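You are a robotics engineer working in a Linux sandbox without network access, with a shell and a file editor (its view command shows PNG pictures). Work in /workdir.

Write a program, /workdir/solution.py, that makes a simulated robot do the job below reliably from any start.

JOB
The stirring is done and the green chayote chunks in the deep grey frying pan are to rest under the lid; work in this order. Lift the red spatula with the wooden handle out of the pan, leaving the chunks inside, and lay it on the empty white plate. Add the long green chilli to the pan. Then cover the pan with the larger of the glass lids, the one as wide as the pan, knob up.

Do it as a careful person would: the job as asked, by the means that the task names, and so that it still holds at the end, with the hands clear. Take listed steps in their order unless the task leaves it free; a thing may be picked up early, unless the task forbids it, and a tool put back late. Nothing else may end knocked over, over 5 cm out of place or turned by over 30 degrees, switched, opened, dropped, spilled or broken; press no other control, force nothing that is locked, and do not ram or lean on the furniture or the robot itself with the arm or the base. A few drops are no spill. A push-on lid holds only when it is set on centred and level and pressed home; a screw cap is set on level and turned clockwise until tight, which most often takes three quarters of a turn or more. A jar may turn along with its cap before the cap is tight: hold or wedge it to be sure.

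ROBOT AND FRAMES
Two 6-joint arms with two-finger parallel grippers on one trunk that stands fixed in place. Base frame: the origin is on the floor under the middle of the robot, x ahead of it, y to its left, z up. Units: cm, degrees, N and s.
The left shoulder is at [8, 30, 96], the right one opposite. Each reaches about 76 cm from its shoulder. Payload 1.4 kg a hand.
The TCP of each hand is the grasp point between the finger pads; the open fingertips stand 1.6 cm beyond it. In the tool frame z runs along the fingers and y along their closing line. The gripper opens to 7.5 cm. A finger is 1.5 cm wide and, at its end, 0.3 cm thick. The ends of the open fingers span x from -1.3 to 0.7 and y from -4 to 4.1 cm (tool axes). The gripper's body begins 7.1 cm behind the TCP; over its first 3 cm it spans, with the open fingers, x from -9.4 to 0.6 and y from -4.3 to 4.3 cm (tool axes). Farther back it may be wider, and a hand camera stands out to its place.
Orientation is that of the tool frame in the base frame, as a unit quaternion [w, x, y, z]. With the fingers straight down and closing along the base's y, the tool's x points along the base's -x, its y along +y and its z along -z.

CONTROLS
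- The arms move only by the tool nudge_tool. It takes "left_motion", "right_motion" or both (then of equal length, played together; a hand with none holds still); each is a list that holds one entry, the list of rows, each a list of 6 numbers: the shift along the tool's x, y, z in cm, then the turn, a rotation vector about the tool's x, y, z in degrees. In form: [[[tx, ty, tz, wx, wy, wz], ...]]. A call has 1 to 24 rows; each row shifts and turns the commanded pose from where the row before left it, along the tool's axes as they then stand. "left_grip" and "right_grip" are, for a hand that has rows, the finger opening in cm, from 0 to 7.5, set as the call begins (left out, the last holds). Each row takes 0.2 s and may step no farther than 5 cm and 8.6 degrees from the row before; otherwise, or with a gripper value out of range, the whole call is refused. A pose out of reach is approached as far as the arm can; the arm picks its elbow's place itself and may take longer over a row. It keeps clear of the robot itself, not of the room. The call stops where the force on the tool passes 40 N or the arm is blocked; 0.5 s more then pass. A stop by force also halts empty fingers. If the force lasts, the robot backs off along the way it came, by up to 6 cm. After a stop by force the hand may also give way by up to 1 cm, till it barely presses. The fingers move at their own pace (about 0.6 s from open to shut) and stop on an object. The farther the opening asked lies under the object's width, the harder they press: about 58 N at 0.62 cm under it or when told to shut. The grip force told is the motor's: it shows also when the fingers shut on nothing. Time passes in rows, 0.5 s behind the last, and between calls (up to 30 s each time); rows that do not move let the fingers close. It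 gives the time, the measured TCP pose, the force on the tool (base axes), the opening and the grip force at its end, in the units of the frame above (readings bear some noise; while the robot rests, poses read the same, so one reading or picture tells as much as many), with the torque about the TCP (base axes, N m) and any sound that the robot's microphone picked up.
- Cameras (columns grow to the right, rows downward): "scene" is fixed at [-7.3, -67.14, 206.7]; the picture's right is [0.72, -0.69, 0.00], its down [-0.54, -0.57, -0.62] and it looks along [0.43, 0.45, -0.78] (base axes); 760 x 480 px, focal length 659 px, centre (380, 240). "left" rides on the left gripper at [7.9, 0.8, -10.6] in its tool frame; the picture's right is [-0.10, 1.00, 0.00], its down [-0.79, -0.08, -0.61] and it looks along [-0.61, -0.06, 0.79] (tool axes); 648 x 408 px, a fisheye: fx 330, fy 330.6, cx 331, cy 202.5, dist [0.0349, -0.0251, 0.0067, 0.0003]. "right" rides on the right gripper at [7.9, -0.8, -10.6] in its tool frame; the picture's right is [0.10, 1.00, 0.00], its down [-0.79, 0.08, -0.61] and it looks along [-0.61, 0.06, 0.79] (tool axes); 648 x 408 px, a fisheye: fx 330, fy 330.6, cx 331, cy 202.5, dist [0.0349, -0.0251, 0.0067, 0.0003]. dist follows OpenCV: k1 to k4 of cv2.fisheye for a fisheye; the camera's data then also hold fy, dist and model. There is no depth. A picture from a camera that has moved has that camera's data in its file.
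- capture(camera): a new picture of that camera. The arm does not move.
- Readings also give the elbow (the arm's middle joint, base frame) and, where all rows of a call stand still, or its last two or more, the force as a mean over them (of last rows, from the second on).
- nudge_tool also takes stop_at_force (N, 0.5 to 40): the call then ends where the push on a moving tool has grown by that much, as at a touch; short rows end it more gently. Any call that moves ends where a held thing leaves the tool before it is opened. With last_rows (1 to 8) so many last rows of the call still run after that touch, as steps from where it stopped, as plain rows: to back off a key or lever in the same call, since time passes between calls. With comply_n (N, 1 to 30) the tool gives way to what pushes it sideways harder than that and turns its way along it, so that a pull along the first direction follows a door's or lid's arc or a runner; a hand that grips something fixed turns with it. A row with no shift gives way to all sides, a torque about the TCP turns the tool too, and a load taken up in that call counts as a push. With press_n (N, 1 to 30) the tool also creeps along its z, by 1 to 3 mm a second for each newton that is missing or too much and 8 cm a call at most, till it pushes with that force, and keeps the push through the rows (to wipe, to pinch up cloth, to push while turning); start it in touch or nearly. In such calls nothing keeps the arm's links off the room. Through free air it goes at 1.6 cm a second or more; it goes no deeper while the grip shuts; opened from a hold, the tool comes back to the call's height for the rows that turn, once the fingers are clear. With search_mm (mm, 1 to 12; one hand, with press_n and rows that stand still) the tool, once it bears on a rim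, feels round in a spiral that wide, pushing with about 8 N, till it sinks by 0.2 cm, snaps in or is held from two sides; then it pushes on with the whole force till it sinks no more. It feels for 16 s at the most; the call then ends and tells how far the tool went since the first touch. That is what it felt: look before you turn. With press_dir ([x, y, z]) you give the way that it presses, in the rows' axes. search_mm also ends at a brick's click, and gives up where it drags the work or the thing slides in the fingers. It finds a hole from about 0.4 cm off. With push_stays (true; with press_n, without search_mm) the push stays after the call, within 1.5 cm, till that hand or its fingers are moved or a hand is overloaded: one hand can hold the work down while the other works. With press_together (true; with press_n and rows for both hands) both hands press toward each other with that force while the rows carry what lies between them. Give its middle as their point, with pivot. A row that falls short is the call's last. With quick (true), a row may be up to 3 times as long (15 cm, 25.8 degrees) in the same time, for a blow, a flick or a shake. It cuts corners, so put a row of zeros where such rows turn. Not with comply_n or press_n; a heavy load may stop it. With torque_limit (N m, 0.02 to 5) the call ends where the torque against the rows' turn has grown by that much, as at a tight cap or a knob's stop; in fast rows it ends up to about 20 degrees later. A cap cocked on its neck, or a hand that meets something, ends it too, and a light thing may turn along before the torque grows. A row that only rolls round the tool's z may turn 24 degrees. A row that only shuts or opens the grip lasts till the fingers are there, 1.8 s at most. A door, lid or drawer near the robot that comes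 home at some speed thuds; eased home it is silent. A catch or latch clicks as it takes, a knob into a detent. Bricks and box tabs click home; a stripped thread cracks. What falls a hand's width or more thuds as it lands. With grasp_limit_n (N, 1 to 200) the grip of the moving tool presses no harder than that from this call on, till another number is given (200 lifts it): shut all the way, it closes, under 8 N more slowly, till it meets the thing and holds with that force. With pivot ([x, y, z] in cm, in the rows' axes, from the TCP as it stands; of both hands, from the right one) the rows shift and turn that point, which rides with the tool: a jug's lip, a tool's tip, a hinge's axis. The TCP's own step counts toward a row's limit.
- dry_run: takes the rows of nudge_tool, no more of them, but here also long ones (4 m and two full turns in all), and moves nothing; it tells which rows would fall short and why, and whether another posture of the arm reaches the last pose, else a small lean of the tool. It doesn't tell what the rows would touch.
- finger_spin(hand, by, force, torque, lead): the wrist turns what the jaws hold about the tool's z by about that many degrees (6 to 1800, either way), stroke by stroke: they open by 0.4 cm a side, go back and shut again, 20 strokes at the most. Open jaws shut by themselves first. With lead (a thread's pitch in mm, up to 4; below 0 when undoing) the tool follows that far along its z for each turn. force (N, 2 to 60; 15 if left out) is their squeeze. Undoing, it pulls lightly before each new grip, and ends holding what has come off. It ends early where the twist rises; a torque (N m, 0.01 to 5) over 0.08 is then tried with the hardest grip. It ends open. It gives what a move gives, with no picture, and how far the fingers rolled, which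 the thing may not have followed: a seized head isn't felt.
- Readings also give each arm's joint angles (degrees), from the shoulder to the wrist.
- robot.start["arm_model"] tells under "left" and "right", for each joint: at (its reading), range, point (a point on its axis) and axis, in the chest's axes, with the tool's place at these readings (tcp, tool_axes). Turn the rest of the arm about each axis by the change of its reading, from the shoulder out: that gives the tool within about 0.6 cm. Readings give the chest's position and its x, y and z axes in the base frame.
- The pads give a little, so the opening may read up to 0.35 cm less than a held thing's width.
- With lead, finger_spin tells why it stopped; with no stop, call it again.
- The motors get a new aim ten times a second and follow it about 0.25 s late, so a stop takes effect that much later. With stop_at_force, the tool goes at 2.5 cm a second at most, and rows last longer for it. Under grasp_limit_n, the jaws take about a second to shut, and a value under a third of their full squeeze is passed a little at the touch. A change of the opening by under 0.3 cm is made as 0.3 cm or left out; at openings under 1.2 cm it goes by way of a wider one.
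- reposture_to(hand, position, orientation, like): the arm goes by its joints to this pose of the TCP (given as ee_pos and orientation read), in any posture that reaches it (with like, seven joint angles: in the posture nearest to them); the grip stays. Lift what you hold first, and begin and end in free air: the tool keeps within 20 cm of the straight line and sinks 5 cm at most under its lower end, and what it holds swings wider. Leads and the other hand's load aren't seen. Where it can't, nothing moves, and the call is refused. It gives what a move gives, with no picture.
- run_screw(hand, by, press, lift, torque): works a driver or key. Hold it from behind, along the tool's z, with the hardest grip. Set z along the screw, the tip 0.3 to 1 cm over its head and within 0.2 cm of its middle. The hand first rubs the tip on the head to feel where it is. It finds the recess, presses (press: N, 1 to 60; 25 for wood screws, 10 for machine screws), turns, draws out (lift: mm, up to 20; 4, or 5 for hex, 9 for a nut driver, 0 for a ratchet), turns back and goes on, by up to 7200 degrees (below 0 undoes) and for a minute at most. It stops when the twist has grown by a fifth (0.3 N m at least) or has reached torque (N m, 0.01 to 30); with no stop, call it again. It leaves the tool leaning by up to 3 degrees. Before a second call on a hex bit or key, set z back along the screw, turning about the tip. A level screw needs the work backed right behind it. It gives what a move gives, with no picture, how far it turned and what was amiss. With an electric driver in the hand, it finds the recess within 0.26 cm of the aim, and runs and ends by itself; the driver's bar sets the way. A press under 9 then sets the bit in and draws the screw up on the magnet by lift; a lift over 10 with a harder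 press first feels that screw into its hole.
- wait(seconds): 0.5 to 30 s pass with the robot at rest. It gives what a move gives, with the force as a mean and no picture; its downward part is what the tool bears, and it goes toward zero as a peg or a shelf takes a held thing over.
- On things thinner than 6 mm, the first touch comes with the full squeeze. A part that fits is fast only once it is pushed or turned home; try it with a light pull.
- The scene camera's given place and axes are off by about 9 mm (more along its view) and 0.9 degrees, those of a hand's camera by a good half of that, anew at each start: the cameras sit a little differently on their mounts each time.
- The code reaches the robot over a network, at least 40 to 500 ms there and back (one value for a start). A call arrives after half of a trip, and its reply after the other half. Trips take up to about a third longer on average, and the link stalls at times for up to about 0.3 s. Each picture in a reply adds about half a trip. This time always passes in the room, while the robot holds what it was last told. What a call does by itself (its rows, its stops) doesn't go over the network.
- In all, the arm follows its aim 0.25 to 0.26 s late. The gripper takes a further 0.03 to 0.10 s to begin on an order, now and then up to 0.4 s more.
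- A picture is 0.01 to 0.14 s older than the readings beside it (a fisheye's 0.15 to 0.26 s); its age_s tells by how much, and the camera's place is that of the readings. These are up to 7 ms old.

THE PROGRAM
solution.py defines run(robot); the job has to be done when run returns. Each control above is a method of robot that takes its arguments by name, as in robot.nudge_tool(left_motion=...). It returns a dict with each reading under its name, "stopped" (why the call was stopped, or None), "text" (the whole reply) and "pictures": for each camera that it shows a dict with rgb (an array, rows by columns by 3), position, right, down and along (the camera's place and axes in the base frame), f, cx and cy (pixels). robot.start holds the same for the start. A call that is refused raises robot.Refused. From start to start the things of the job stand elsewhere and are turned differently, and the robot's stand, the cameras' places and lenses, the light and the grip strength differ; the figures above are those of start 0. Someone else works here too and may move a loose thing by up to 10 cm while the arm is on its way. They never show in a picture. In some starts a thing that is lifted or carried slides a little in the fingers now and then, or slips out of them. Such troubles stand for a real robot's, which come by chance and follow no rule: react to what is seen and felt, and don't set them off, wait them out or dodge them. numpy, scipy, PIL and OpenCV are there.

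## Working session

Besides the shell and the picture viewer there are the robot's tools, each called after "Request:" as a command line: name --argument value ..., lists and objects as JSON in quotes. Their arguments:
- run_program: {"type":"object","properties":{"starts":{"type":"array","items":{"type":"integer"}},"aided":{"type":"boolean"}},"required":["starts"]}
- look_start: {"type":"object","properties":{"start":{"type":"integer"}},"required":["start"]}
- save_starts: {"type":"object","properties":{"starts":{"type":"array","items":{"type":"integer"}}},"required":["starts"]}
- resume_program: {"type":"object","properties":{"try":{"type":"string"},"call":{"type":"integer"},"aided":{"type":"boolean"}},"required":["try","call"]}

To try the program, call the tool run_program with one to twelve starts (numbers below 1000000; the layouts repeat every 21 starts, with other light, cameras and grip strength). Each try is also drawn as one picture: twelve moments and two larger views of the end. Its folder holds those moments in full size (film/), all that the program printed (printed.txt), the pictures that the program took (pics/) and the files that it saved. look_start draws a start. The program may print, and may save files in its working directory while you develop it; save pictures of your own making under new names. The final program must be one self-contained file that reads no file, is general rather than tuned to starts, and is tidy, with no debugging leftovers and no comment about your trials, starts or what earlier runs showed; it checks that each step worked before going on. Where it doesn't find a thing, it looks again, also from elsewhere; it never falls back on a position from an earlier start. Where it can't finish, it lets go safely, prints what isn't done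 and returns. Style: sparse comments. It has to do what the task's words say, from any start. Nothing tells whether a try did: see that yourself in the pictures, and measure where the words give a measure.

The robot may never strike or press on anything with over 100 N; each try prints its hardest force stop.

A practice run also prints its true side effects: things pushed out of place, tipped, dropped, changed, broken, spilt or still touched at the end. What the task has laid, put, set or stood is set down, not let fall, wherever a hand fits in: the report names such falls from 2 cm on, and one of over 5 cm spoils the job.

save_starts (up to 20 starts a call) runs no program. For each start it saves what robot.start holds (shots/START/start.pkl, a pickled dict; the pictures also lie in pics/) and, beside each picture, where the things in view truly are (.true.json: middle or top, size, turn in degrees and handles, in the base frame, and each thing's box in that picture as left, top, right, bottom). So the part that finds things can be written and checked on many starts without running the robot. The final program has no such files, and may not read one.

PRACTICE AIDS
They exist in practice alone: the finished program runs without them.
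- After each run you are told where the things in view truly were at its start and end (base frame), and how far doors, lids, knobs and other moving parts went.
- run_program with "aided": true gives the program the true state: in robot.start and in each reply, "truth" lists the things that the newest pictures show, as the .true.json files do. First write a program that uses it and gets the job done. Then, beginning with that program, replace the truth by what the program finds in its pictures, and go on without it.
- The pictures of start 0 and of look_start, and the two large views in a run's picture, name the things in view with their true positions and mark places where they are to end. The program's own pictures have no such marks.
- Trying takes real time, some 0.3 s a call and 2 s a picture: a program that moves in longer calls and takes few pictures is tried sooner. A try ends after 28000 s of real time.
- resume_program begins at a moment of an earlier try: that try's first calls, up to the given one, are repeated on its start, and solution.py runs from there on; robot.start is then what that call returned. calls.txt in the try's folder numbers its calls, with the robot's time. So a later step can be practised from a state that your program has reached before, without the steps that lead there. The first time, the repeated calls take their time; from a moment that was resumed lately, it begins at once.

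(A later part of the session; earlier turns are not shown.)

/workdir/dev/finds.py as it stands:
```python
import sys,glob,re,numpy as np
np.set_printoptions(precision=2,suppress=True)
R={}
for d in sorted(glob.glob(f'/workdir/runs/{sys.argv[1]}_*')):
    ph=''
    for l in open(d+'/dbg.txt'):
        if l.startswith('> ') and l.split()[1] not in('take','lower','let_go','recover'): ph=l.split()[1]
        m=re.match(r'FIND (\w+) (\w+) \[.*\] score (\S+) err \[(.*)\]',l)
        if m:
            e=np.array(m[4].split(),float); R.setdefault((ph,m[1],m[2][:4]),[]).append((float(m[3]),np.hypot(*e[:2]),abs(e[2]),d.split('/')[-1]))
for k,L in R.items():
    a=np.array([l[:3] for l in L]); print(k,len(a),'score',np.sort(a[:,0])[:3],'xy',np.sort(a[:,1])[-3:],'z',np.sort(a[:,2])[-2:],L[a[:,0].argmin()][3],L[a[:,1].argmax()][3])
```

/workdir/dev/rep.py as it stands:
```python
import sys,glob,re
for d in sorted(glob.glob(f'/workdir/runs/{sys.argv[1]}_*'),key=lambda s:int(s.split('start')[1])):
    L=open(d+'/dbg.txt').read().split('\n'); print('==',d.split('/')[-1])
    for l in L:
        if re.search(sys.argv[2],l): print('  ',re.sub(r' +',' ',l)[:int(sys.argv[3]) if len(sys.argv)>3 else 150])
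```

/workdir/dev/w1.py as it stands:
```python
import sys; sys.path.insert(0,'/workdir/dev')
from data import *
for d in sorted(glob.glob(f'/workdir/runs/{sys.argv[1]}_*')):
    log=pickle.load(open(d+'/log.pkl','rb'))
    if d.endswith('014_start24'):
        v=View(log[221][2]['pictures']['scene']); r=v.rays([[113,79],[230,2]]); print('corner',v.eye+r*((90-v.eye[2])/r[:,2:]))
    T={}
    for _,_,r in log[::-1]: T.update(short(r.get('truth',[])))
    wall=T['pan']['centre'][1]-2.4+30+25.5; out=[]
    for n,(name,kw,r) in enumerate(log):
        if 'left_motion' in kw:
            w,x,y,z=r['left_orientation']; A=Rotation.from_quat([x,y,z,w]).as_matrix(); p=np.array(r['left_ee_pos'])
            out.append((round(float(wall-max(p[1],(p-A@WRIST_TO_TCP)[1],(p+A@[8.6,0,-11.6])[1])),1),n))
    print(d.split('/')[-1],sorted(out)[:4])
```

Request:
run_program --starts '[105,106,107,108,109,110,111,112,113,114,117]' --aided true

```text
start 105: the program ran to its end; ended at 362 s after 188 calls; force stops 0; side effects: none; picture: runs/019_start105/film.png
truly, at the start (base frame, cm): red silicone spatula middle [52.9, 10.3, 97.0], turned -90.0 degrees; side plate middle [52.6, -35.6, 91.0], turned 30.0 degrees; chilli middle [50.0, -12.0, 91.1], turned 0.0 degrees; deep frying pan middle [60.7, 12.4, 95.1], turned 35.0 degrees; glass pan lid middle [54.0, 40.0, 93.7], turned -90.0 degrees; chayote chunk middle [48.0, 16.4, 92.1], turned 172.0 degrees; chayote chunk middle [46.9, 14.1, 92.3], turned 171.0 degrees; chayote chunk middle [45.5, 11.8, 91.9], turned 171.0 degrees; chayote chunk middle [42.7, 9.2, 92.0], turned 171.0 degrees; chayote chunk middle [44.1, 9.9, 92.1], turned 172.0 degrees; chayote chunk middle [52.1, 17.9, 92.0], turned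 171.0 degrees; chayote chunk middle [50.2, 15.1, 92.4], turned 171.0 degrees; chayote chunk middle [46.8, 9.7, 91.8], turned 171.0 degrees; chayote chunk middle [42.3, 6.4, 92.0], turned 174.0 degrees; chayote chunk middle [48.8, 11.1, 92.2], turned 171.0 degrees; chayote chunk middle [45.7, 7.8, 92.1], turned 174.0 degrees
truly, at the end (base frame, cm): red silicone spatula middle [55.2, -36.5, 92.6], turned 163.0 degrees; side plate middle [52.6, -35.6, 91.0], turned 30.0 degrees; chilli middle [49.0, 4.2, 94.2], turned 0.0 degrees; deep frying pan middle [60.8, 12.3, 95.1], turned 35.0 degrees; glass pan lid middle [52.7, 7.3, 101.6], turned -127.0 degrees; chayote chunk middle [48.1, 16.4, 92.0], turned 172.0 degrees; chayote chunk middle [47.0, 14.1, 92.2], turned 171.0 degrees; chayote chunk middle [45.6, 11.8, 91.9], turned 171.0 degrees; chayote chunk middle [42.7, 9.2, 91.9], turned 170.0 degrees; chayote chunk middle [44.1, 9.9, 92.1], turned 172.0 degrees; chayote chunk middle [52.2, 17.8, 91.9], turned 171.0 degrees; chayote chunk middle [50.2, 15.1, 92.3], turned 171.0 degrees; chayote chunk middle [42.3, 6.5, 92.0], turned 174.0 degrees; chayote chunk middle [46.9, 9.6, 91.8], turned 171.0 degrees; chayote chunk middle [48.9, 11.1, 92.2], turned 171.0 degrees; chayote chunk middle [45.8, 7.8, 92.1], turned 174.0 degrees
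truly, parts that move: middle burner knob turns from 0 (shut) to 170 (open) degrees: 0 at the start, 0 to 0 on the way, 0 at the end; left burner knob turns from 0 (shut) to 170 (open) degrees: 0 at the start, 0 to 0 on the way, 0 at the end; right burner knob turns from 0 (shut) to 170 (open) degrees: 0 at the start, 0 to 0 on the way, 0 at the end; kitchen scale tare button slides from 0 (shut) to 2 (open) mm: -0 at the start, -0 to -0 on the way, -0 at the end
The spatula is on the plate, the chilli is in the pan and the lid is on.

start 106: the program ran to its end; ended at 373 s after 202 calls; force stops 0; side effects: none; picture: runs/019_start106/film.png
truly, at the start (base frame, cm): red silicone spatula middle [47.9, 5.3, 97.0], turned -90.0 degrees; side plate middle [46.8, -42.3, 91.0], turned -72.0 degrees; chilli middle [45.0, -17.0, 91.1], turned 0.0 degrees; deep frying pan middle [55.7, 7.4, 95.1], turned 35.0 degrees; glass pan lid middle [49.0, 35.0, 93.7], turned -90.0 degrees; chayote chunk middle [43.0, 11.4, 92.1], turned 172.0 degrees; chayote chunk middle [41.9, 9.1, 92.3], turned 171.0 degrees; chayote chunk middle [47.1, 12.9, 92.0], turned 171.0 degrees; chayote chunk middle [40.5, 6.8, 91.9], turned 171.0 degrees; chayote chunk middle [45.2, 10.1, 92.4], turned 171.0 degrees; chayote chunk middle [39.1, 4.9, 92.1], turned 172.0 degrees; chayote chunk middle [37.7, 4.2, 92.0], turned 171.0 degrees; chayote chunk middle [43.8, 6.1, 92.2], turned 171.0 degrees; chayote chunk middle [41.8, 4.7, 91.8], turned 171.0 degrees; chayote chunk middle [49.3, 11.9, 91.9], turned 172.0 degrees; chayote chunk middle [37.3, 1.4, 92.0], turned 174.0 degrees
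truly, at the end (base frame, cm): red silicone spatula middle [48.9, -44.7, 92.6], turned 130.0 degrees; side plate middle [46.8, -42.3, 91.0], turned -72.0 degrees; chilli middle [43.8, -1.4, 94.2], turned 38.0 degrees; deep frying pan middle [55.8, 7.3, 95.1], turned 35.0 degrees; glass pan lid middle [47.9, 1.9, 101.2], turned -140.0 degrees; chayote chunk middle [43.0, 11.4, 92.0], turned 172.0 degrees; chayote chunk middle [47.2, 12.8, 91.9], turned 171.0 degrees; chayote chunk middle [42.0, 9.1, 92.2], turned 171.0 degrees; chayote chunk middle [45.2, 10.1, 92.3], turned 171.0 degrees; chayote chunk middle [40.6, 6.8, 91.9], turned 171.0 degrees; chayote chunk middle [41.9, -6.6, 92.1], turned 172.0 degrees; chayote chunk middle [39.1, 4.9, 92.1], turned 172.0 degrees; chayote chunk middle [37.7, 4.2, 91.9], turned 171.0 degrees; chayote chunk middle [49.4, 11.9, 91.9], turned 172.0 degrees; chayote chunk middle [43.8, 6.1, 92.2], turned 171.0 degrees; chayote chunk middle [41.9, 4.6, 91.8], turned 171.0 degrees
truly, parts that move: middle burner knob turns from 0 (shut) to 170 (open) degrees: 0 at the start, 0 to 0 on the way, 0 at the end; left burner knob turns from 0 (shut) to 170 (open) degrees: 0 at the start, 0 to 0 on the way, 0 at the end; right burner knob turns from 0 (shut) to 170 (open) degrees: 0 at the start, 0 to 0 on the way, 0 at the end; kitchen scale tare button slides from 0 (shut) to 2 (open) mm: -0 at the start, -0 to -0 on the way, -0 at the end
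The spatula is on the plate, the chilli is in the pan and the lid is on.

start 107: the program ran to its end; ended at 343 s after 182 calls; force stops 0; side effects: none; picture: runs/019_start107/film.png
truly, at the start (base frame, cm): red silicone spatula middle [52.9, 5.3, 97.0], turned -90.0 degrees; side plate middle [54.6, -40.9, 91.0], turned 4.0 degrees; chilli middle [50.0, -17.0, 91.1], turned 0.0 degrees; deep frying pan middle [60.7, 7.4, 95.1], turned 35.0 degrees; glass pan lid middle [54.0, 35.0, 93.7], turned -90.0 degrees; chayote chunk middle [48.0, 11.4, 92.1], turned 172.0 degrees; chayote chunk middle [46.9, 9.1, 92.3], turned 171.0 degrees; chayote chunk middle [45.5, 6.8, 91.9], turned 171.0 degrees; chayote chunk middle [52.1, 12.9, 92.0], turned 171.0 degrees; chayote chunk middle [42.7, 4.2, 92.0], turned 171.0 degrees; chayote chunk middle [50.2, 10.1, 92.4], turned 171.0 degrees; chayote chunk middle [44.1, 4.9, 92.1], turned 172.0 degrees; chayote chunk middle [46.9, -6.6, 92.1], turned 172.0 degrees; chayote chunk middle [48.8, 6.1, 92.2], turned 171.0 degrees; chayote chunk middle [46.8, 4.7, 91.8], turned 171.0 degrees; chayote chunk middle [54.3, 11.9, 91.9], turned 172.0 degrees
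truly, at the end (base frame, cm): red silicone spatula middle [57.6, -42.0, 92.6], turned 162.0 degrees; side plate middle [54.6, -40.9, 91.0], turned 4.0 degrees; chilli middle [48.7, -0.8, 94.4], turned 32.0 degrees; deep frying pan middle [60.8, 7.3, 95.1], turned 35.0 degrees; glass pan lid middle [52.9, 1.9, 101.2], turned -127.0 degrees; chayote chunk middle [48.1, 11.4, 92.0], turned 172.0 degrees; chayote chunk middle [46.9, -6.6, 92.1], turned 172.0 degrees; chayote chunk middle [47.0, 9.1, 92.2], turned 171.0 degrees; chayote chunk middle [45.6, 6.8, 91.9], turned 171.0 degrees; chayote chunk middle [52.2, 12.8, 91.9], turned 171.0 degrees; chayote chunk middle [43.2, -2.8, 92.4], turned 173.0 degrees; chayote chunk middle [45.5, -3.9, 91.7], turned 171.0 degrees; chayote chunk middle [42.7, 4.2, 91.9], turned 170.0 degrees; chayote chunk middle [44.1, 4.9, 92.1], turned 172.0 degrees; chayote chunk middle [50.2, 10.1, 92.3], turned 171.0 degrees; chayote chunk middle [51.6, -7.8, 92.2], turned 170.0 degrees
truly, parts that move: middle burner knob turns from 0 (shut) to 170 (open) degrees: 0 at the start, 0 to 0 on the way, 0 at the end; left burner knob turns from 0 (shut) to 170 (open) degrees: 0 at the start, 0 to 0 on the way, 0 at the end; right burner knob turns from 0 (shut) to 170 (open) degrees: 0 at the start, 0 to 0 on the way, 0 at the end; kitchen scale tare button slides from 0 (shut) to 2 (open) mm: -0 at the start, -0 to -0 on the way, -0 at the end
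The spatula is on the plate, the chilli is in the pan and the lid is on.

start 108: the program ran to its end; ended at 311 s after 183 calls; force stops 0; side effects: none; picture: runs/019_start108/film.png
truly, at the start (base frame, cm): red silicone spatula middle [57.9, 0.3, 97.0], turned -90.0 degrees; side plate middle [57.1, -40.2, 91.0], turned 37.0 degrees; chilli middle [55.0, -22.0, 91.1], turned 0.0 degrees; deep frying pan middle [65.7, 2.4, 95.1], turned 35.0 degrees; glass pan lid middle [59.0, 30.0, 93.7], turned -90.0 degrees; chayote chunk middle [51.9, -11.6, 92.1], turned 172.0 degrees; chayote chunk middle [48.2, -7.8, 92.4], turned 173.0 degrees; chayote chunk middle [54.0, -8.9, 91.7], turned 173.0 degrees; chayote chunk middle [53.3, -7.0, 91.7], turned 171.0 degrees; chayote chunk middle [50.8, -4.8, 91.7], turned 172.0 degrees; chayote chunk middle [53.0, 6.4, 92.1], turned 172.0 degrees; chayote chunk middle [47.3, -3.6, 92.0], turned 174.0 degrees; chayote chunk middle [57.1, 7.9, 92.0], turned 171.0 degrees; chayote chunk middle [51.9, 4.1, 92.3], turned 171.0 degrees; chayote chunk middle [50.7, -2.2, 92.1], turned 174.0 degrees; chayote chunk middle [55.2, 5.1, 92.4], turned 171.0 degrees
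truly, at the end (base frame, cm): red silicone spatula middle [58.4, -37.8, 92.6], turned -118.0 degrees; side plate middle [57.1, -40.2, 91.0], turned 37.0 degrees; chilli middle [54.1, -6.2, 94.4], turned 54.0 degrees; deep frying pan middle [65.8, 2.3, 95.1], turned 35.0 degrees; glass pan lid middle [58.3, -3.4, 101.6], turned -122.0 degrees; chayote chunk middle [51.9, -11.6, 92.1], turned 172.0 degrees; chayote chunk middle [48.2, -7.8, 92.4], turned 173.0 degrees; chayote chunk middle [50.6, -8.9, 91.7], turned 171.0 degrees; chayote chunk middle [47.3, -3.5, 92.0], turned 174.0 degrees
truly, parts that move: middle burner knob turns from 0 (shut) to 170 (open) degrees: 0 at the start, 0 to 0 on the way, 0 at the end; left burner knob turns from 0 (shut) to 170 (open) degrees: 0 at the start, 0 to 0 on the way, 0 at the end; kitchen scale tare button slides from 0 (shut) to 2 (open) mm: -0 at the start, -0 to -0 on the way, -0 at the end
The spatula is on the plate, the chilli is in the pan and the lid is on.

start 109: the program ran to its end; ended at 329 s after 183 calls; force stops 0; side effects: none; picture: runs/019_start109/film.png
truly, at the start (base frame, cm): red silicone spatula middle [52.9, 5.3, 97.0], turned -90.0 degrees; side plate middle [54.7, -35.7, 91.0], turned -68.0 degrees; chilli middle [50.0, -17.0, 91.1], turned 0.0 degrees; deep frying pan middle [60.7, 7.4, 95.1], turned 35.0 degrees; glass pan lid middle [54.0, 35.0, 93.7], turned -90.0 degrees; chayote chunk middle [48.0, 11.4, 92.1], turned 172.0 degrees; chayote chunk middle [46.9, 9.1, 92.3], turned 171.0 degrees; chayote chunk middle [52.1, 12.9, 92.0], turned 171.0 degrees; chayote chunk middle [45.5, 6.8, 91.9], turned 171.0 degrees; chayote chunk middle [50.2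, 10.1, 92.4], turned 171.0 degrees; chayote chunk middle [42.7, 4.2, 92.0], turned 171.0 degrees; chayote chunk middle [44.1, 4.9, 92.1], turned 172.0 degrees; chayote chunk middle [46.9, -6.6, 92.1], turned 172.0 degrees; chayote chunk middle [48.8, 6.1, 92.2], turned 171.0 degrees; chayote chunk middle [46.8, 4.7, 91.8], turned 171.0 degrees; chayote chunk middle [54.3, 11.9, 91.9], turned 172.0 degrees
truly, at the end (base frame, cm): red silicone spatula middle [57.7, -36.7, 92.6], turned 161.0 degrees; side plate middle [54.7, -35.7, 91.0], turned -68.0 degrees; chilli middle [48.7, -1.3, 94.1], turned 36.0 degrees; deep frying pan middle [60.8, 7.3, 95.1], turned 35.0 degrees; glass pan lid middle [53.0, 1.4, 101.6], turned -127.0 degrees; chayote chunk middle [48.1, 11.4, 92.0], turned 172.0 degrees; chayote chunk middle [47.0, 9.1, 92.2], turned 171.0 degrees; chayote chunk middle [46.9, -6.6, 92.1], turned 172.0 degrees; chayote chunk middle [52.2, 12.8, 91.9], turned 171.0 degrees; chayote chunk middle [45.6, 6.8, 91.9], turned 171.0 degrees; chayote chunk middle [42.7, 4.2, 91.9], turned 170.0 degrees; chayote chunk middle [44.1, 4.9, 92.1], turned 172.0 degrees; chayote chunk middle [50.2, 10.1, 92.3], turned 171.0 degrees; chayote chunk middle [43.2, -2.8, 92.4], turned 173.0 degrees; chayote chunk middle [51.6, -7.8, 92.2], turned 169.0 degrees; chayote chunk middle [42.3, 1.5, 92.0], turned 174.0 degrees
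truly, parts that move: middle burner knob turns from 0 (shut) to 170 (open) degrees: 0 at the start, 0 to 0 on the way, 0 at the end; left burner knob turns from 0 (shut) to 170 (open) degrees: 0 at the start, 0 to 0 on the way, 0 at the end; kitchen scale tare button slides from 0 (shut) to 2 (open) mm: -0 at the start, -0 to -0 on the way, -0 at the end
The spatula is on the plate, the chilli is in the pan and the lid is on.

start 110: the program ran to its end; ended at 357 s after 185 calls; force stops 0; side effects: none; picture: runs/019_start110/film.png
truly, at the start (base frame, cm): red silicone spatula middle [57.9, 5.3, 97.0], turned -90.0 degrees; side plate middle [59.0, -36.7, 91.0], turned 0.0 degrees; chilli middle [55.0, -17.0, 91.1], turned 0.0 degrees; deep frying pan middle [65.7, 7.4, 95.1], turned 35.0 degrees; glass pan lid middle [59.0, 35.0, 93.7], turned -90.0 degrees; chayote chunk middle [53.0, 11.4, 92.1], turned 172.0 degrees; chayote chunk middle [57.1, 12.9, 92.0], turned 171.0 degrees; chayote chunk middle [51.9, 9.1, 92.3], turned 171.0 degrees; chayote chunk middle [55.2, 10.1, 92.4], turned 171.0 degrees; chayote chunk middle [50.5, 6.8, 91.9], turned 171.0 degrees; chayote chunk middle [51.9, -6.6, 92.1], turned 172.0 degrees; chayote chunk middle [49.1, 4.9, 92.1], turned 172.0 degrees; chayote chunk middle [47.7, 4.2, 92.0], turned 171.0 degrees; chayote chunk middle [53.8, 6.1, 92.2], turned 171.0 degrees; chayote chunk middle [50.5, -3.9, 91.7], turned 171.0 degrees; chayote chunk middle [51.8, 4.7, 91.8], turned 171.0 degrees
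truly, at the end (base frame, cm): red silicone spatula middle [61.9, -36.3, 92.6], turned -175.0 degrees; side plate middle [59.0, -36.7, 91.0], turned 0.0 degrees; chilli middle [53.4, 0.1, 94.3], turned -1.0 degrees; deep frying pan middle [65.8, 7.3, 95.1], turned 35.0 degrees; glass pan lid middle [58.0, 1.9, 101.2], turned -125.0 degrees; chayote chunk middle [53.1, 11.4, 92.0], turned 172.0 degrees; chayote chunk middle [52.0, 9.1, 92.2], turned 171.0 degrees; chayote chunk middle [50.6, 6.8, 91.9], turned 171.0 degrees; chayote chunk middle [47.7, 4.2, 91.9], turned 170.0 degrees; chayote chunk middle [49.1, 4.9, 92.1], turned 172.0 degrees; chayote chunk middle [57.2, 12.8, 91.9], turned 171.0 degrees; chayote chunk middle [55.2, 10.1, 92.3], turned 171.0 degrees; chayote chunk middle [47.3, 1.5, 92.0], turned 174.0 degrees; chayote chunk middle [51.9, -6.6, 92.1], turned 172.0 degrees
truly, parts that move: middle burner knob turns from 0 (shut) to 170 (open) degrees: 0 at the start, 0 to 0 on the way, 0 at the end; left burner knob turns from 0 (shut) to 170 (open) degrees: 0 at the start, 0 to 0 on the way, 0 at the end; kitchen scale tare button slides from 0 (shut) to 2 (open) mm: -0 at the start, -0 to -0 on the way, -0 at the end
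The spatula is on the plate, the chilli is in the pan and the lid is on.

start 111: the program ran to its end; ended at 351 s after 197 calls; force stops 0; side effects: none; picture: runs/019_start111/film.png
truly, at the start (base frame, cm): red silicone spatula middle [52.9, 0.3, 97.0], turned -90.0 degrees; side plate middle [59.2, -43.8, 91.0], turned 170.0 degrees; chilli middle [50.0, -22.0, 91.1], turned 0.0 degrees; deep frying pan middle [60.7, 2.4, 95.1], turned 35.0 degrees; glass pan lid middle [54.0, 30.0, 93.7], turned -90.0 degrees; chayote chunk middle [46.9, -11.6, 92.1], turned 172.0 degrees; chayote chunk middle [45.5, -8.9, 91.7], turned 171.0 degrees; chayote chunk middle [43.2, -7.8, 92.4], turned 173.0 degrees; chayote chunk middle [49.0, -8.9, 91.7], turned 173.0 degrees; chayote chunk middle [48.3, -7.0, 91.7], turned 171.0 degrees; chayote chunk middle [42.3, -3.6, 92.0], turned 174.0 degrees; chayote chunk middle [45.8, -4.8, 91.7], turned 172.0 degrees; chayote chunk middle [54.4, -13.1, 92.0], turned 167.0 degrees; chayote chunk middle [48.0, 6.4, 92.1], turned 172.0 degrees; chayote chunk middle [54.6, -10.6, 92.0], turned 168.0 degrees; chayote chunk middle [52.1, 7.9, 92.0], turned 171.0 degrees
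truly, at the end (base frame, cm): red silicone spatula middle [61.8, -45.4, 92.6], turned 152.0 degrees; side plate middle [59.2, -43.8, 91.0], turned 170.0 degrees; chilli middle [51.5, -1.8, 93.8], turned 32.0 degrees; deep frying pan middle [60.8, 2.3, 95.1], turned 35.0 degrees; glass pan lid middle [53.0, -3.1, 101.2], turned -125.0 degrees; chayote chunk middle [46.9, -11.6, 92.1], turned 172.0 degrees; chayote chunk middle [43.2, -7.8, 92.4], turned 173.0 degrees; chayote chunk middle [45.5, -8.9, 91.7], turned 171.0 degrees; chayote chunk middle [51.6, -12.8, 92.2], turned 170.0 degrees; chayote chunk middle [49.0, -8.9, 91.7], turned 173.0 degrees; chayote chunk middle [42.3, -3.5, 92.0], turned 174.0 degrees; chayote chunk middle [54.4, -13.1, 91.9], turned 166.0 degrees; chayote chunk middle [45.8, -4.8, 91.7], turned 172.0 degrees; chayote chunk middle [48.3, -7.0, 91.7], turned 171.0 degrees; chayote chunk middle [51.8, -9.7, 91.8], turned 172.0 degrees; chayote chunk middle [48.1, 6.4, 92.0], turned 172.0 degrees
truly, parts that move: middle burner knob turns from 0 (shut) to 170 (open) degrees: 0 at the start, 0 to 0 on the way, 0 at the end; left burner knob turns from 0 (shut) to 170 (open) degrees: 0 at the start, 0 to 0 on the way, 0 at the end; right burner knob turns from 0 (shut) to 170 (open) degrees: 0 at the start, 0 to 0 on the way, 0 at the end; kitchen scale tare button slides from 0 (shut) to 2 (open) mm: -0 at the start, -0 to -0 on the way, -0 at the end
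The spatula is on the plate, the chilli is in the pan and the lid is on.

start 112: the program ran to its end; ended at 365 s after 185 calls; force stops 0; side effects: none; picture: runs/019_start112/film.png
truly, at the start (base frame, cm): red silicone spatula middle [57.9, 5.3, 97.0], turned -90.0 degrees; side plate middle [58.7, -41.3, 91.0], turned -79.0 degrees; chilli middle [55.0, -17.0, 91.1], turned 0.0 degrees; deep frying pan middle [65.7, 7.4, 95.1], turned 35.0 degrees; glass pan lid middle [59.0, 35.0, 93.7], turned -90.0 degrees; chayote chunk middle [53.0, 11.4, 92.1], turned 172.0 degrees; chayote chunk middle [57.1, 12.9, 92.0], turned 171.0 degrees; chayote chunk middle [51.9, 9.1, 92.3], turned 171.0 degrees; chayote chunk middle [55.2, 10.1, 92.4], turned 171.0 degrees; chayote chunk middle [50.5, 6.8, 91.9], turned 171.0 degrees; chayote chunk middle [49.1, 4.9, 92.1], turned 172.0 degrees; chayote chunk middle [47.7, 4.2, 92.0], turned 171.0 degrees; chayote chunk middle [59.3, 11.9, 91.9], turned 172.0 degrees; chayote chunk middle [55.0, 7.2, 91.5], turned 171.0 degrees; chayote chunk middle [51.9, -6.6, 92.1], turned 172.0 degrees; chayote chunk middle [53.8, 6.1, 92.2], turned 171.0 degrees
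truly, at the end (base frame, cm): red silicone spatula middle [61.8, -41.2, 92.6], turned -176.0 degrees; side plate middle [58.7, -41.3, 91.0], turned -79.0 degrees; chilli middle [53.7, -0.1, 94.3], turned -12.0 degrees; deep frying pan middle [65.8, 7.3, 95.1], turned 35.0 degrees; glass pan lid middle [58.2, 1.6, 101.6], turned -124.0 degrees; chayote chunk middle [53.1, 11.4, 92.0], turned 172.0 degrees; chayote chunk middle [52.0, 9.1, 92.2], turned 171.0 degrees; chayote chunk middle [50.6, 6.8, 91.9], turned 171.0 degrees; chayote chunk middle [47.7, 4.2, 91.9], turned 170.0 degrees; chayote chunk middle [49.2, 5.0, 92.1], turned 172.0 degrees; chayote chunk middle [57.2, 12.8, 91.9], turned 171.0 degrees; chayote chunk middle [51.9, -6.6, 92.1], turned 172.0 degrees; chayote chunk middle [55.2, 10.1, 92.3], turned 171.0 degrees
truly, parts that move: middle burner knob turns from 0 (shut) to 170 (open) degrees: 0 at the start, 0 to 0 on the way, 0 at the end; left burner knob turns from 0 (shut) to 170 (open) degrees: 0 at the start, 0 to 0 on the way, 0 at the end; right burner knob turns from 0 (shut) to 170 (open) degrees: 0 at the start, 0 to 0 on the way, 0 at the end; kitchen scale tare button slides from 0 (shut) to 2 (open) mm: -0 at the start, -0 to -0 on the way, -0 at the end
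The spatula is on the plate, the chilli is in the pan and the lid is on.

start 113: the program ran to its end; ended at 395 s after 180 calls; force stops 0; side effects: none; picture: runs/019_start113/film.png
truly, at the start (base frame, cm): red silicone spatula middle [52.9, 10.3, 97.0], turned -90.0 degrees; side plate middle [50.3, -33.3, 91.0], turned -159.0 degrees; chilli middle [50.0, -12.0, 91.1], turned 0.0 degrees; deep frying pan middle [60.7, 12.4, 95.1], turned 35.0 degrees; glass pan lid middle [54.0, 40.0, 93.7], turned -90.0 degrees; chayote chunk middle [48.0, 16.4, 92.1], turned 172.0 degrees; chayote chunk middle [46.9, 14.1, 92.3], turned 171.0 degrees; chayote chunk middle [45.5, 11.8, 91.9], turned 171.0 degrees; chayote chunk middle [42.7, 9.2, 92.0], turned 171.0 degrees; chayote chunk middle [44.1, 9.9, 92.1], turned 172.0 degrees; chayote chunk middle [52.1, 17.9, 92.0], turned 171.0 degrees; chayote chunk middle [50.2, 15.1, 92.4], turned 171.0 degrees; chayote chunk middle [46.8, 9.7, 91.8], turned 171.0 degrees; chayote chunk middle [42.3, 6.4, 92.0], turned 174.0 degrees; chayote chunk middle [48.8, 11.1, 92.2], turned 171.0 degrees; chayote chunk middle [45.7, 7.8, 92.1], turned 174.0 degrees
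truly, at the end (base frame, cm): red silicone spatula middle [53.2, -34.0, 92.6], turned 163.0 degrees; side plate middle [50.3, -33.3, 91.0], turned -159.0 degrees; chilli middle [49.2, 3.7, 94.2], turned 78.0 degrees; deep frying pan middle [60.8, 12.3, 95.1], turned 35.0 degrees; glass pan lid middle [53.0, 7.0, 101.2], turned -128.0 degrees; chayote chunk middle [48.1, 16.4, 92.0], turned 172.0 degrees; chayote chunk middle [47.0, 14.1, 92.2], turned 171.0 degrees; chayote chunk middle [45.6, 11.8, 91.9], turned 171.0 degrees; chayote chunk middle [42.7, 9.2, 91.9], turned 170.0 degrees; chayote chunk middle [44.1, 9.9, 92.1], turned 172.0 degrees; chayote chunk middle [52.2, 17.8, 91.9], turned 171.0 degrees; chayote chunk middle [50.2, 15.1, 92.3], turned 171.0 degrees; chayote chunk middle [42.3, 6.4, 92.0], turned 174.0 degrees; chayote chunk middle [46.9, 9.6, 91.8], turned 171.0 degrees; chayote chunk middle [48.8, 11.1, 92.2], turned 171.0 degrees; chayote chunk middle [50.1, 12.1, 91.5], turned 171.0 degrees
truly, parts that move: middle burner knob turns from 0 (shut) to 170 (open) degrees: 0 at the start, 0 to 0 on the way, 0 at the end; left burner knob turns from 0 (shut) to 170 (open) degrees: 0 at the start, 0 to 0 on the way, 0 at the end; kitchen scale tare button slides from 0 (shut) to 2 (open) mm: -0 at the start, -0 to -0 on the way, -0 at the end
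The spatula is on the plate, the chilli is in the pan and the lid is on.

start 114: the program ran to its end; ended at 359 s after 183 calls; force stops 0; side effects: none; picture: runs/019_start114/film.png
truly, at the start (base frame, cm): red silicone spatula middle [47.9, 5.3, 97.0], turned -90.0 degrees; side plate middle [47.7, -34.8, 91.0], turned 159.0 degrees; chilli middle [45.0, -17.0, 91.1], turned 0.0 degrees; deep frying pan middle [55.7, 7.4, 95.1], turned 35.0 degrees; glass pan lid middle [49.0, 35.0, 93.7], turned -90.0 degrees; chayote chunk middle [43.0, 11.4, 92.1], turned 172.0 degrees; chayote chunk middle [41.9, 9.1, 92.3], turned 171.0 degrees; chayote chunk middle [47.1, 12.9, 92.0], turned 171.0 degrees; chayote chunk middle [40.5, 6.8, 91.9], turned 171.0 degrees; chayote chunk middle [45.2, 10.1, 92.4], turned 171.0 degrees; chayote chunk middle [39.1, 4.9, 92.1], turned 172.0 degrees; chayote chunk middle [37.7, 4.2, 92.0], turned 171.0 degrees; chayote chunk middle [45.0, 7.2, 91.5], turned 171.0 degrees; chayote chunk middle [43.8, 6.1, 92.2], turned 171.0 degrees; chayote chunk middle [41.8, 4.7, 91.8], turned 171.0 degrees; chayote chunk middle [49.3, 11.9, 91.9], turned 172.0 degrees
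truly, at the end (base frame, cm): red silicone spatula middle [50.1, -35.9, 92.6], turned 161.0 degrees; side plate middle [47.7, -34.8, 91.0], turned 159.0 degrees; chilli middle [43.4, -1.1, 94.1], turned 39.0 degrees; deep frying pan middle [55.8, 7.3, 95.1], turned 35.0 degrees; glass pan lid middle [48.0, 1.9, 101.2], turned -131.0 degrees; chayote chunk middle [43.1, 11.4, 92.0], turned 172.0 degrees; chayote chunk middle [42.0, 9.1, 92.2], turned 171.0 degrees; chayote chunk middle [47.2, 12.8, 91.9], turned 171.0 degrees; chayote chunk middle [45.2, 10.1, 92.3], turned 171.0 degrees; chayote chunk middle [40.6, 6.8, 91.9], turned 171.0 degrees; chayote chunk middle [39.1, 4.9, 92.1], turned 172.0 degrees; chayote chunk middle [37.7, 4.2, 91.9], turned 170.0 degrees; chayote chunk middle [49.4, 11.9, 91.9], turned 172.0 degrees; chayote chunk middle [45.1, 7.1, 91.5], turned 171.0 degrees; chayote chunk middle [43.8, 6.1, 92.2], turned 171.0 degrees; chayote chunk middle [41.9, -6.6, 92.1], turned 172.0 degrees
truly, parts that move: middle burner knob turns from 0 (shut) to 170 (open) degrees: 0 at the start, 0 to 0 on the way, 0 at the end; left burner knob turns from 0 (shut) to 170 (open) degrees: 0 at the start, 0 to 0 on the way, 0 at the end; kitchen scale tare button slides from 0 (shut) to 2 (open) mm: -0 at the start, -0 to -0 on the way, -0 at the end
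The spatula is on the plate, the chilli is in the pan and the lid is on.

start 117: the program ran to its end; ended at 339 s after 187 calls; force stops 0; side effects: none; picture: runs/019_start117/film.png
truly, at the start (base frame, cm): red silicone spatula middle [52.9, 10.3, 97.0], turned -90.0 degrees; side plate middle [58.4, -36.4, 91.0], turned 90.0 degrees; chilli middle [50.0, -12.0, 91.1], turned 0.0 degrees; deep frying pan middle [60.7, 12.4, 95.1], turned 35.0 degrees; glass pan lid middle [54.0, 40.0, 93.7], turned -90.0 degrees; chayote chunk middle [48.0, 16.4, 92.1], turned 172.0 degrees; chayote chunk middle [46.9, 14.1, 92.3], turned 171.0 degrees; chayote chunk middle [45.5, 11.8, 91.9], turned 171.0 degrees; chayote chunk middle [44.1, 9.9, 92.1], turned 172.0 degrees; chayote chunk middle [52.1, 17.9, 92.0], turned 171.0 degrees; chayote chunk middle [50.2, 15.1, 92.4], turned 171.0 degrees; chayote chunk middle [46.8, 9.7, 91.8], turned 171.0 degrees; chayote chunk middle [42.3, 6.4, 92.0], turned 174.0 degrees; chayote chunk middle [48.8, 11.1, 92.2], turned 171.0 degrees; chayote chunk middle [45.7, 7.8, 92.1], turned 174.0 degrees; chayote chunk middle [54.3, 16.9, 91.9], turned 172.0 degrees
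truly, at the end (base frame, cm): red silicone spatula middle [60.0, -33.8, 92.6], turned -155.0 degrees; side plate middle [58.4, -36.4, 91.0], turned 90.0 degrees; chilli middle [47.9, 2.7, 94.0], turned 92.0 degrees; deep frying pan middle [60.8, 12.3, 95.1], turned 35.0 degrees; glass pan lid middle [52.5, 7.3, 101.7], turned -128.0 degrees; chayote chunk middle [48.0, 16.4, 92.0], turned 172.0 degrees; chayote chunk middle [46.9, 14.1, 92.2], turned 171.0 degrees; chayote chunk middle [45.6, 11.8, 91.9], turned 171.0 degrees; chayote chunk middle [42.7, 9.2, 91.9], turned 171.0 degrees; chayote chunk middle [44.1, 9.9, 92.1], turned 172.0 degrees; chayote chunk middle [52.2, 17.8, 91.9], turned 171.0 degrees; chayote chunk middle [50.2, 15.1, 92.3], turned 171.0 degrees; chayote chunk middle [42.3, 6.4, 92.0], turned 174.0 degrees; chayote chunk middle [46.9, 9.6, 91.8], turned 171.0 degrees; chayote chunk middle [48.8, 11.1, 92.2], turned 171.0 degrees; chayote chunk middle [45.8, 7.8, 92.1], turned 174.0 degrees
truly, parts that move: middle burner knob turns from 0 (shut) to 170 (open) degrees: 0 at the start, 0 to 0 on the way, 0 at the end; left burner knob turns from 0 (shut) to 170 (open) degrees: 0 at the start, 0 to 0 on the way, 0 at the end; right burner knob turns from 0 (shut) to 170 (open) degrees: 0 at the start, 0 to 0 on the way, 0 at the end; kitchen scale tare button slides from 0 (shut) to 2 (open) mm: -0 at the start, -0 to -0 on the way, -0 at the end
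The spatula is on the plate, the chilli is in the pan and the lid is on.
```

```bash
cd /workdir; python dev/rep.py 019 'leant|blocked|out of reach|EXC' | head -30; python dev/finds.py 019; python dev/w1.py 019
```

```text
== 019_start105
== 019_start106
== 019_start107
== 019_start108
== 019_start109
== 019_start110
== 019_start111
== 019_start112
== 019_start113
== 019_start114
== 019_start117
('survey', 'pan', 'llll') 11 score [0.44 0.47 0.47] xy [0.48 0.49 0.67] z [0.19 0.19] 019_start108 019_start108
('survey', 'plate', 'llll') 11 score [0.34 0.34 0.36] xy [0.64 0.72 0.72] z [0.19 0.19] 019_start109 019_start106
('survey', 'lid', 'llll') 11 score [0.33 0.36 0.37] xy [0.56 0.63 0.79] z [0.19 0.19] 019_start117 019_start107
('survey', 'chilli', 'llll') 11 score [0.48 0.49 0.51] xy [0.32 0.33 0.33] z [0.29 0.41] 019_start111 019_start106
('survey', 'spatula', 'llll') 11 score [0.75 0.75 0.77] xy [0.2  0.25 0.53] z [0.39 0.51] 019_start108 019_start107
('move_spatula', 'plate', 'rrr') 11 score [0.37 0.39 0.39] xy [0.64 0.65 0.69] z [0.19 0.19] 019_start110 019_start106
('move_spatula', 'spatula', 'rrr') 11 score [0.79 0.79 0.79] xy [0.43 0.54 0.56] z [0.31 0.39] 019_start108 019_start110
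('spatula_on_plate', 'spatula', 'rrr') 11 score [0.7  0.78 0.81] xy [0.54 0.63 0.83] z [0.78 1.04] 019_start109 019_start106
('spatula_on_plate', 'plate', 'rrr') 12 score [0.29 0.3  0.32] xy [0.6  0.64 0.68] z [0.19 0.19] 019_start111 019_start117
('move_chilli', 'chilli', 'rrr') 11 score [0.82 0.82 0.82] xy [0.4  0.4  0.46] z [0.41 0.54] 019_start107 019_start110
('chilli_in_pan', 'chilli', 'rrr') 11 score [0.77 0.83 0.84] xy [0.43 0.45 0.51] z [0.3  0.39] 019_start111 019_start110
('move_lid', 'lid', 'lll') 12 score [0.54 0.54 0.57] xy [0.45 0.51 0.56] z [0.25 0.25] 019_start108 019_start117
('lid_on_pan', 'lid', 'lll') 11 score [0.39 0.44 0.47] xy [0.7  0.72 0.79] z [0.41 0.59] 019_start108 019_start111
('move_spatula', 'plate', 'r') 5 score [0.19 0.2  0.22] xy [ 0.67  2.42 15.83] z [0.12 0.19] 019_start106 019_start106
019_start105 [(25.3, 161), (25.3, 162), (25.3, 163), (25.3, 164)]
019_start106 [(18.9, 176), (18.9, 177), (18.9, 178), (19.0, 169)]
019_start107 [(25.4, 141), (25.5, 150), (25.6, 153), (25.7, 156)]
019_start108 [(22.5, 2), (22.5, 182), (22.6, 27), (23.7, 140)]
019_start109 [(25.4, 142), (25.6, 157), (25.6, 158), (25.6, 159)]
019_start110 [(19.6, 146), (20.5, 142), (21.0, 145), (25.5, 161)]
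019_start111 [(17.6, 157), (22.5, 27), (22.5, 196), (22.6, 2)]
019_start112 [(25.4, 153), (25.4, 162), (25.5, 159), (25.5, 160)]
019_start113 [(25.3, 154), (25.3, 155), (25.4, 156), (25.4, 157)]
019_start114 [(20.4, 144), (23.8, 141), (25.3, 158), (25.3, 159)]
019_start117 [(25.0, 162), (25.0, 164), (25.1, 153), (25.1, 161)]
```

View /workdir/runs/019_start117/film.png

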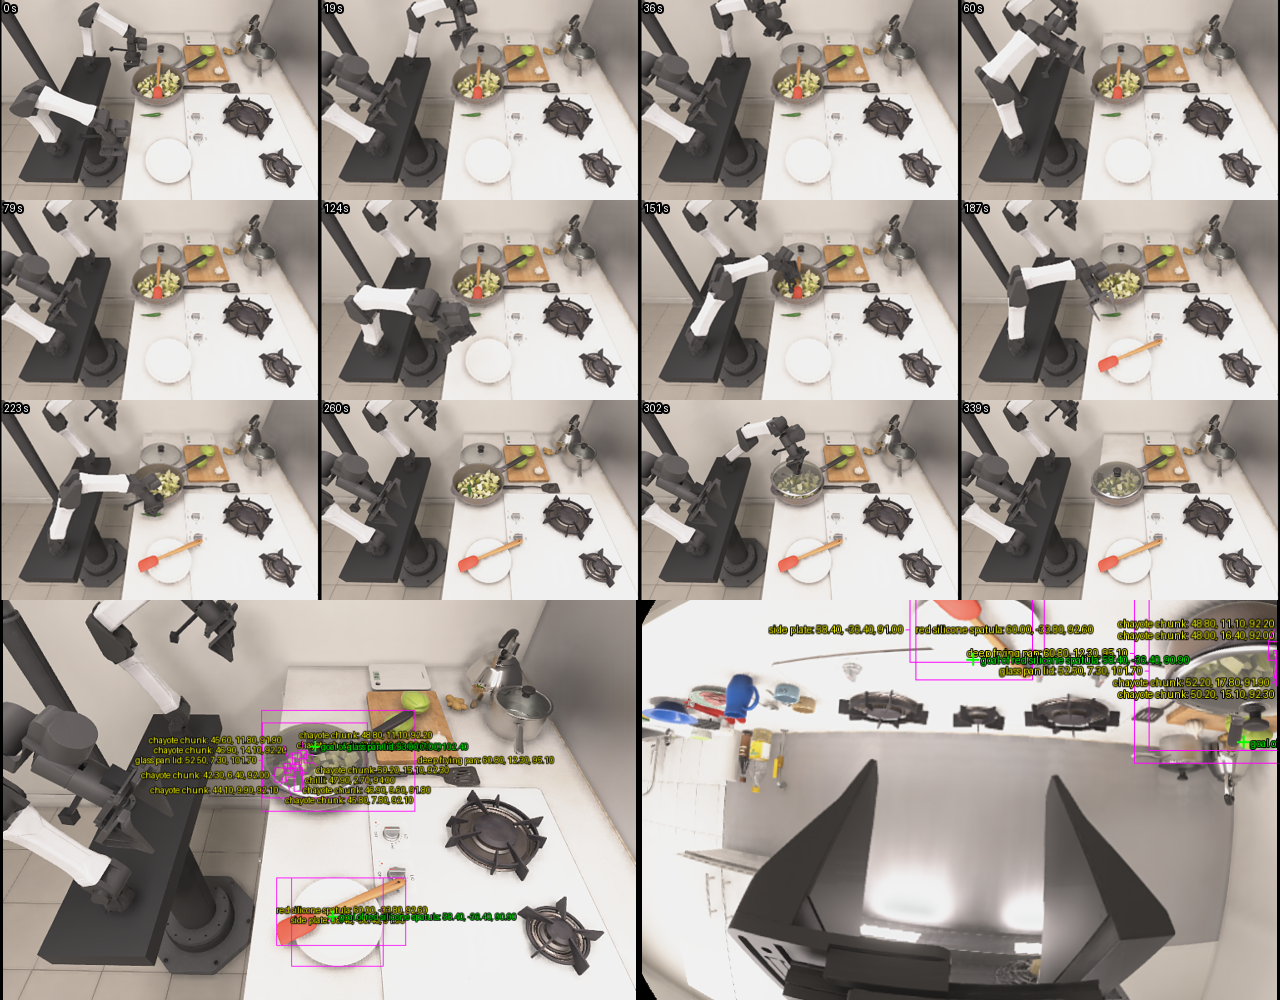

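```bash
cd /workdir && cat dev/finds.py; python dev/rep.py 019 'FIND plate|SHOWN plate|PLATE_HAS' 150; ls dev
```

```text
import sys,glob,re,numpy as np
np.set_printoptions(precision=2,suppress=True)
R={}
for d in sorted(glob.glob(f'/workdir/runs/{sys.argv[1]}_*')):
    ph=''
    for l in open(d+'/dbg.txt'):
        if l.startswith('> ') and l.split()[1] not in('take','lower','let_go','recover'): ph=l.split()[1]
        m=re.match(r'FIND (\w+) (\w+) \[.*\] score (\S+) err \[(.*)\]',l)
        if m:
            e=np.array(m[4].split(),float); R.setdefault((ph,m[1],m[2][:4]),[]).append((float(m[3]),np.hypot(*e[:2]),abs(e[2]),d.split('/')[-1]))
for k,L in R.items():
    a=np.array([l[:3] for l in L]); print(k,len(a),'score',np.sort(a[:,0])[:3],'xy',np.sort(a[:,1])[-3:],'z',np.sort(a[:,2])[-2:],L[a[:,0].argmin()][3],L[a[:,1].argmax()][3])
== 019_start105
   FIND plate lllllllrrrrrrr [ 52.75 -36. 89.94 0. 0. ] score 0.42 err [ 0.15 -0.4 -0.06 0. 0. ]
   FIND plate rrr [ 52.81 -36.06 89.94 0. 0. ] score 0.43 err [ 0.21 -0.46 -0.06 0. 0. ]
   SHOWN plate True [-0.13 0.12] 0.27
   PLATE_HAS_MOVED False
   FIND plate rrr [ 52.75 -36.06 89.94 0. 0. ] score 0.36 err [ 0.15 -0.46 -0.06 0. 0. ]
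== 019_start106
   FIND plate lllllllrrrrrrr [ 47.44 -42.63 90.12 0. 0. ] score 0.43 err [ 0.64 -0.33 0.12 0. 0. ]
   FIND plate rrr [ 47.25 -42.82 90.12 0. 0. ] score 0.45 err [ 0.45 -0.52 0.12 0. 0. ]
   SHOWN plate False [-0.94 0.56] 0.16
   FIND plate r [ 59.38 -32.69 90.12 0. 0. ] score 0.19 err [12.58 9.61 0.12 0. 0. ]
   PLATE_HAS_MOVED False
   FIND plate rrr [ 47.25 -42.75 90.12 0. 0. ] score 0.4 err [ 0.45 -0.45 0.12 0. 0. ]
== 019_start107
   FIND plate lllllllrrrrrrr [ 54.94 -41.44 89.81 0. 0. ] score 0.45 err [ 0.34 -0.54 -0.19 0. 0. ]
   FIND plate rrr [ 54.94 -41.25 89.81 0. 0. ] score 0.5 err [ 0.34 -0.35 -0.19 0. 0. ]
   SHOWN plate True [-0.06 0.06] 0.43
   PLATE_HAS_MOVED False
   FIND plate rrr [ 55.07 -41.19 89.81 0. 0. ] score 0.51 err [ 0.47 -0.29 -0.19 0. 0. ]
== 019_start108
   FIND plate lllllllrrrrrrr [ 57.38 -40.62 90.12 0. 0. ] score 0.48 err [ 0.27 -0.42 0.12 0. 0. ]
   FIND plate rrr [ 57.38 -40.62 90.12 0. 0. ] score 0.46 err [ 0.27 -0.42 0.12 0. 0. ]
   SHOWN plate True [-0.13 -0.12] 0.42
   PLATE_HAS_MOVED False
   FIND plate rrr [ 57.25 -40.62 90.12 0. 0. ] score 0.42 err [ 0.15 -0.42 0.12 0. 0. ]
== 019_start109
   FIND plate lllllllrrrrrrr [ 55.25 -35.75 90.06 0. 0. ] score 0.34 err [ 0.55 -0.05 0.06 0. 0. ]
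   FIND plate rrr [ 55.19 -36.13 90.06 0. 0. ] score 0.47 err [ 0.48 -0.43 0.06 0. 0. ]
   SHOWN plate False [-0.31 -0.06] 0.26
   FIND plate r [ 54.5 -35.63 90.06 0. 0. ] score 0.27 err [-0.2 0.07 0.06 0. 0. ]
   PLATE_HAS_MOVED False
   FIND plate rrr [ 55.18 -36.06 90.06 0. 0. ] score 0.38 err [ 0.48 -0.36 0.06 0. 0. ]
== 019_start110
   FIND plate lllllllrrrrrrr [ 59.25 -36.75 89.94 0. 0. ] score 0.34 err [ 0.25 -0.05 -0.06 0. 0. ]
   FIND plate rrr [ 59.32 -37.07 89.94 0. 0. ] score 0.37 err [ 0.32 -0.37 -0.06 0. 0. ]
   SHOWN plate True [-0.44 -0.38] 0.42
   PLATE_HAS_MOVED False
   FIND plate rrr [ 59.32 -37.19 89.94 0. 0. ] score 0.4 err [ 0.32 -0.49 -0.06 0. 0. ]
== 019_start111
   FIND plate lllllllrrrrrrr [ 59.38 -44.31 89.88 0. 0. ] score 0.38 err [ 0.17 -0.52 -0.12 0. 0. ]
   FIND plate rrr [ 59.31 -43.94 89.88 0. 0. ] score 0.39 err [ 0.11 -0.14 -0.12 0. 0. ]
   SHOWN plate False [0.31 0.25] 0.2
   FIND plate r [ 61.62 -43.69 89.88 0. 0. ] score 0.22 err [ 2.42 0.11 -0.12 0. 0. ]
   PLATE_HAS_MOVED False
   FIND plate rrr [ 59.5 -43.94 89.88 0. 0. ] score 0.29 err [ 0.3 -0.14 -0.12 0. 0. ]
   FIND plate rrr [ 59.31 -44. 89.88 0. 0. ] score 0.32 err [ 0.11 -0.2 -0.12 0. 0. ]
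== 019_start112
   FIND plate lllllllrrrrrrr [ 58.88 -41.88 90.06 0. 0. ] score 0.43 err [ 0.17 -0.58 0.06 0. 0. ]
   FIND plate rrr [ 58.75 -41.75 90.06 0. 0. ] score 0.54 err [ 0.05 -0.45 0.06 0. 0. ]
   SHOWN plate True [0.06 0.12] 0.19
   PLATE_HAS_MOVED False
   FIND plate rrr [ 58.69 -41.75 90.06 0. 0. ] score 0.46 err [-0.01 -0.45 0.06 0. 0. ]
== 019_start113
   FIND plate lllllllrrrrrrr [ 50.94 -33.62 90.06 0. 0. ] score 0.47 err [ 0.64 -0.33 0.06 0. 0. ]
   FIND plate rrr [ 50.81 -33.63 90.06 0. 0. ] score 0.41 err [ 0.51 -0.33 0.06 0. 0. ]
   SHOWN plate False [-0.44 -0.25] 0.24
   FIND plate r [ 50.37 -33.88 90.06 0. 0. ] score 0.24 err [ 0.07 -0.58 0.06 0. 0. ]
   PLATE_HAS_MOVED False
   FIND plate rrr [ 50.69 -33.56 90.06 0. 0. ] score 0.36 err [ 0.39 -0.27 0.06 0. 0. ]
== 019_start114
   FIND plate lllllllrrrrrrr [ 47.94 -35.12 90.19 0. 0. ] score 0.41 err [ 0.24 -0.33 0.19 0. 0. ]
   FIND plate rrr [ 47.88 -35.37 90.19 0. 0. ] score 0.44 err [ 0.18 -0.57 0.19 0. 0. ]
   SHOWN plate False [0.19 0. ] 0.2
   FIND plate r [ 48.06 -35.37 90.19 0. 0. ] score 0.2 err [ 0.36 -0.57 0.19 0. 0. ]
   PLATE_HAS_MOVED False
   FIND plate rrr [ 47.81 -35.31 90.19 0. 0. ] score 0.41 err [ 0.11 -0.51 0.19 0. 0. ]
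== 019_start117
   FIND plate lllllllrrrrrrr [ 58.44 -36.44 90.06 0. 0. ] score 0.36 err [ 0.04 -0.04 0.06 0. 0. ]
   FIND plate rrr [ 58.76 -36.94 90.06 0. 0. ] score 0.39 err [ 0.36 -0.54 0.06 0. 0. ]
   SHOWN plate True [-0.06 -0.38] 0.34
   PLATE_HAS_MOVED False
   FIND plate rrr [ 58.82 -36.94 90.06 0. 0. ] score 0.3 err [ 0.42 -0.54 0.06 0. 0. ]
V.pkl
ba.py
base.py
c1.py
c2.py
c3.py
c4.py
c5.py
c6.py
c7.py
caltest.py
cam.py
data.py
e1.py
e2.py
e3.py
e4.py
ed.py
finds.py
fr.pkl
fric.py
gauge.npy
greys.pkl
k.py
k2.py
k3.py
k4.py
k5.py
k6.py
kin.py
l1.py
l2.py
l3.py
l4.py
m0.png
m12.png
m18.png
m6.png
map.pkl
model.py
model2.py
model3.py
mont.py
p1.py
p2.py
p3.py
p4.py
pics.py
reach.py
reach2.py
rep.py
sag.py
sh.sh
t1.py
t2.py
t3.py
t4.py
tips.py
w1.py
z.png
z1.png
```

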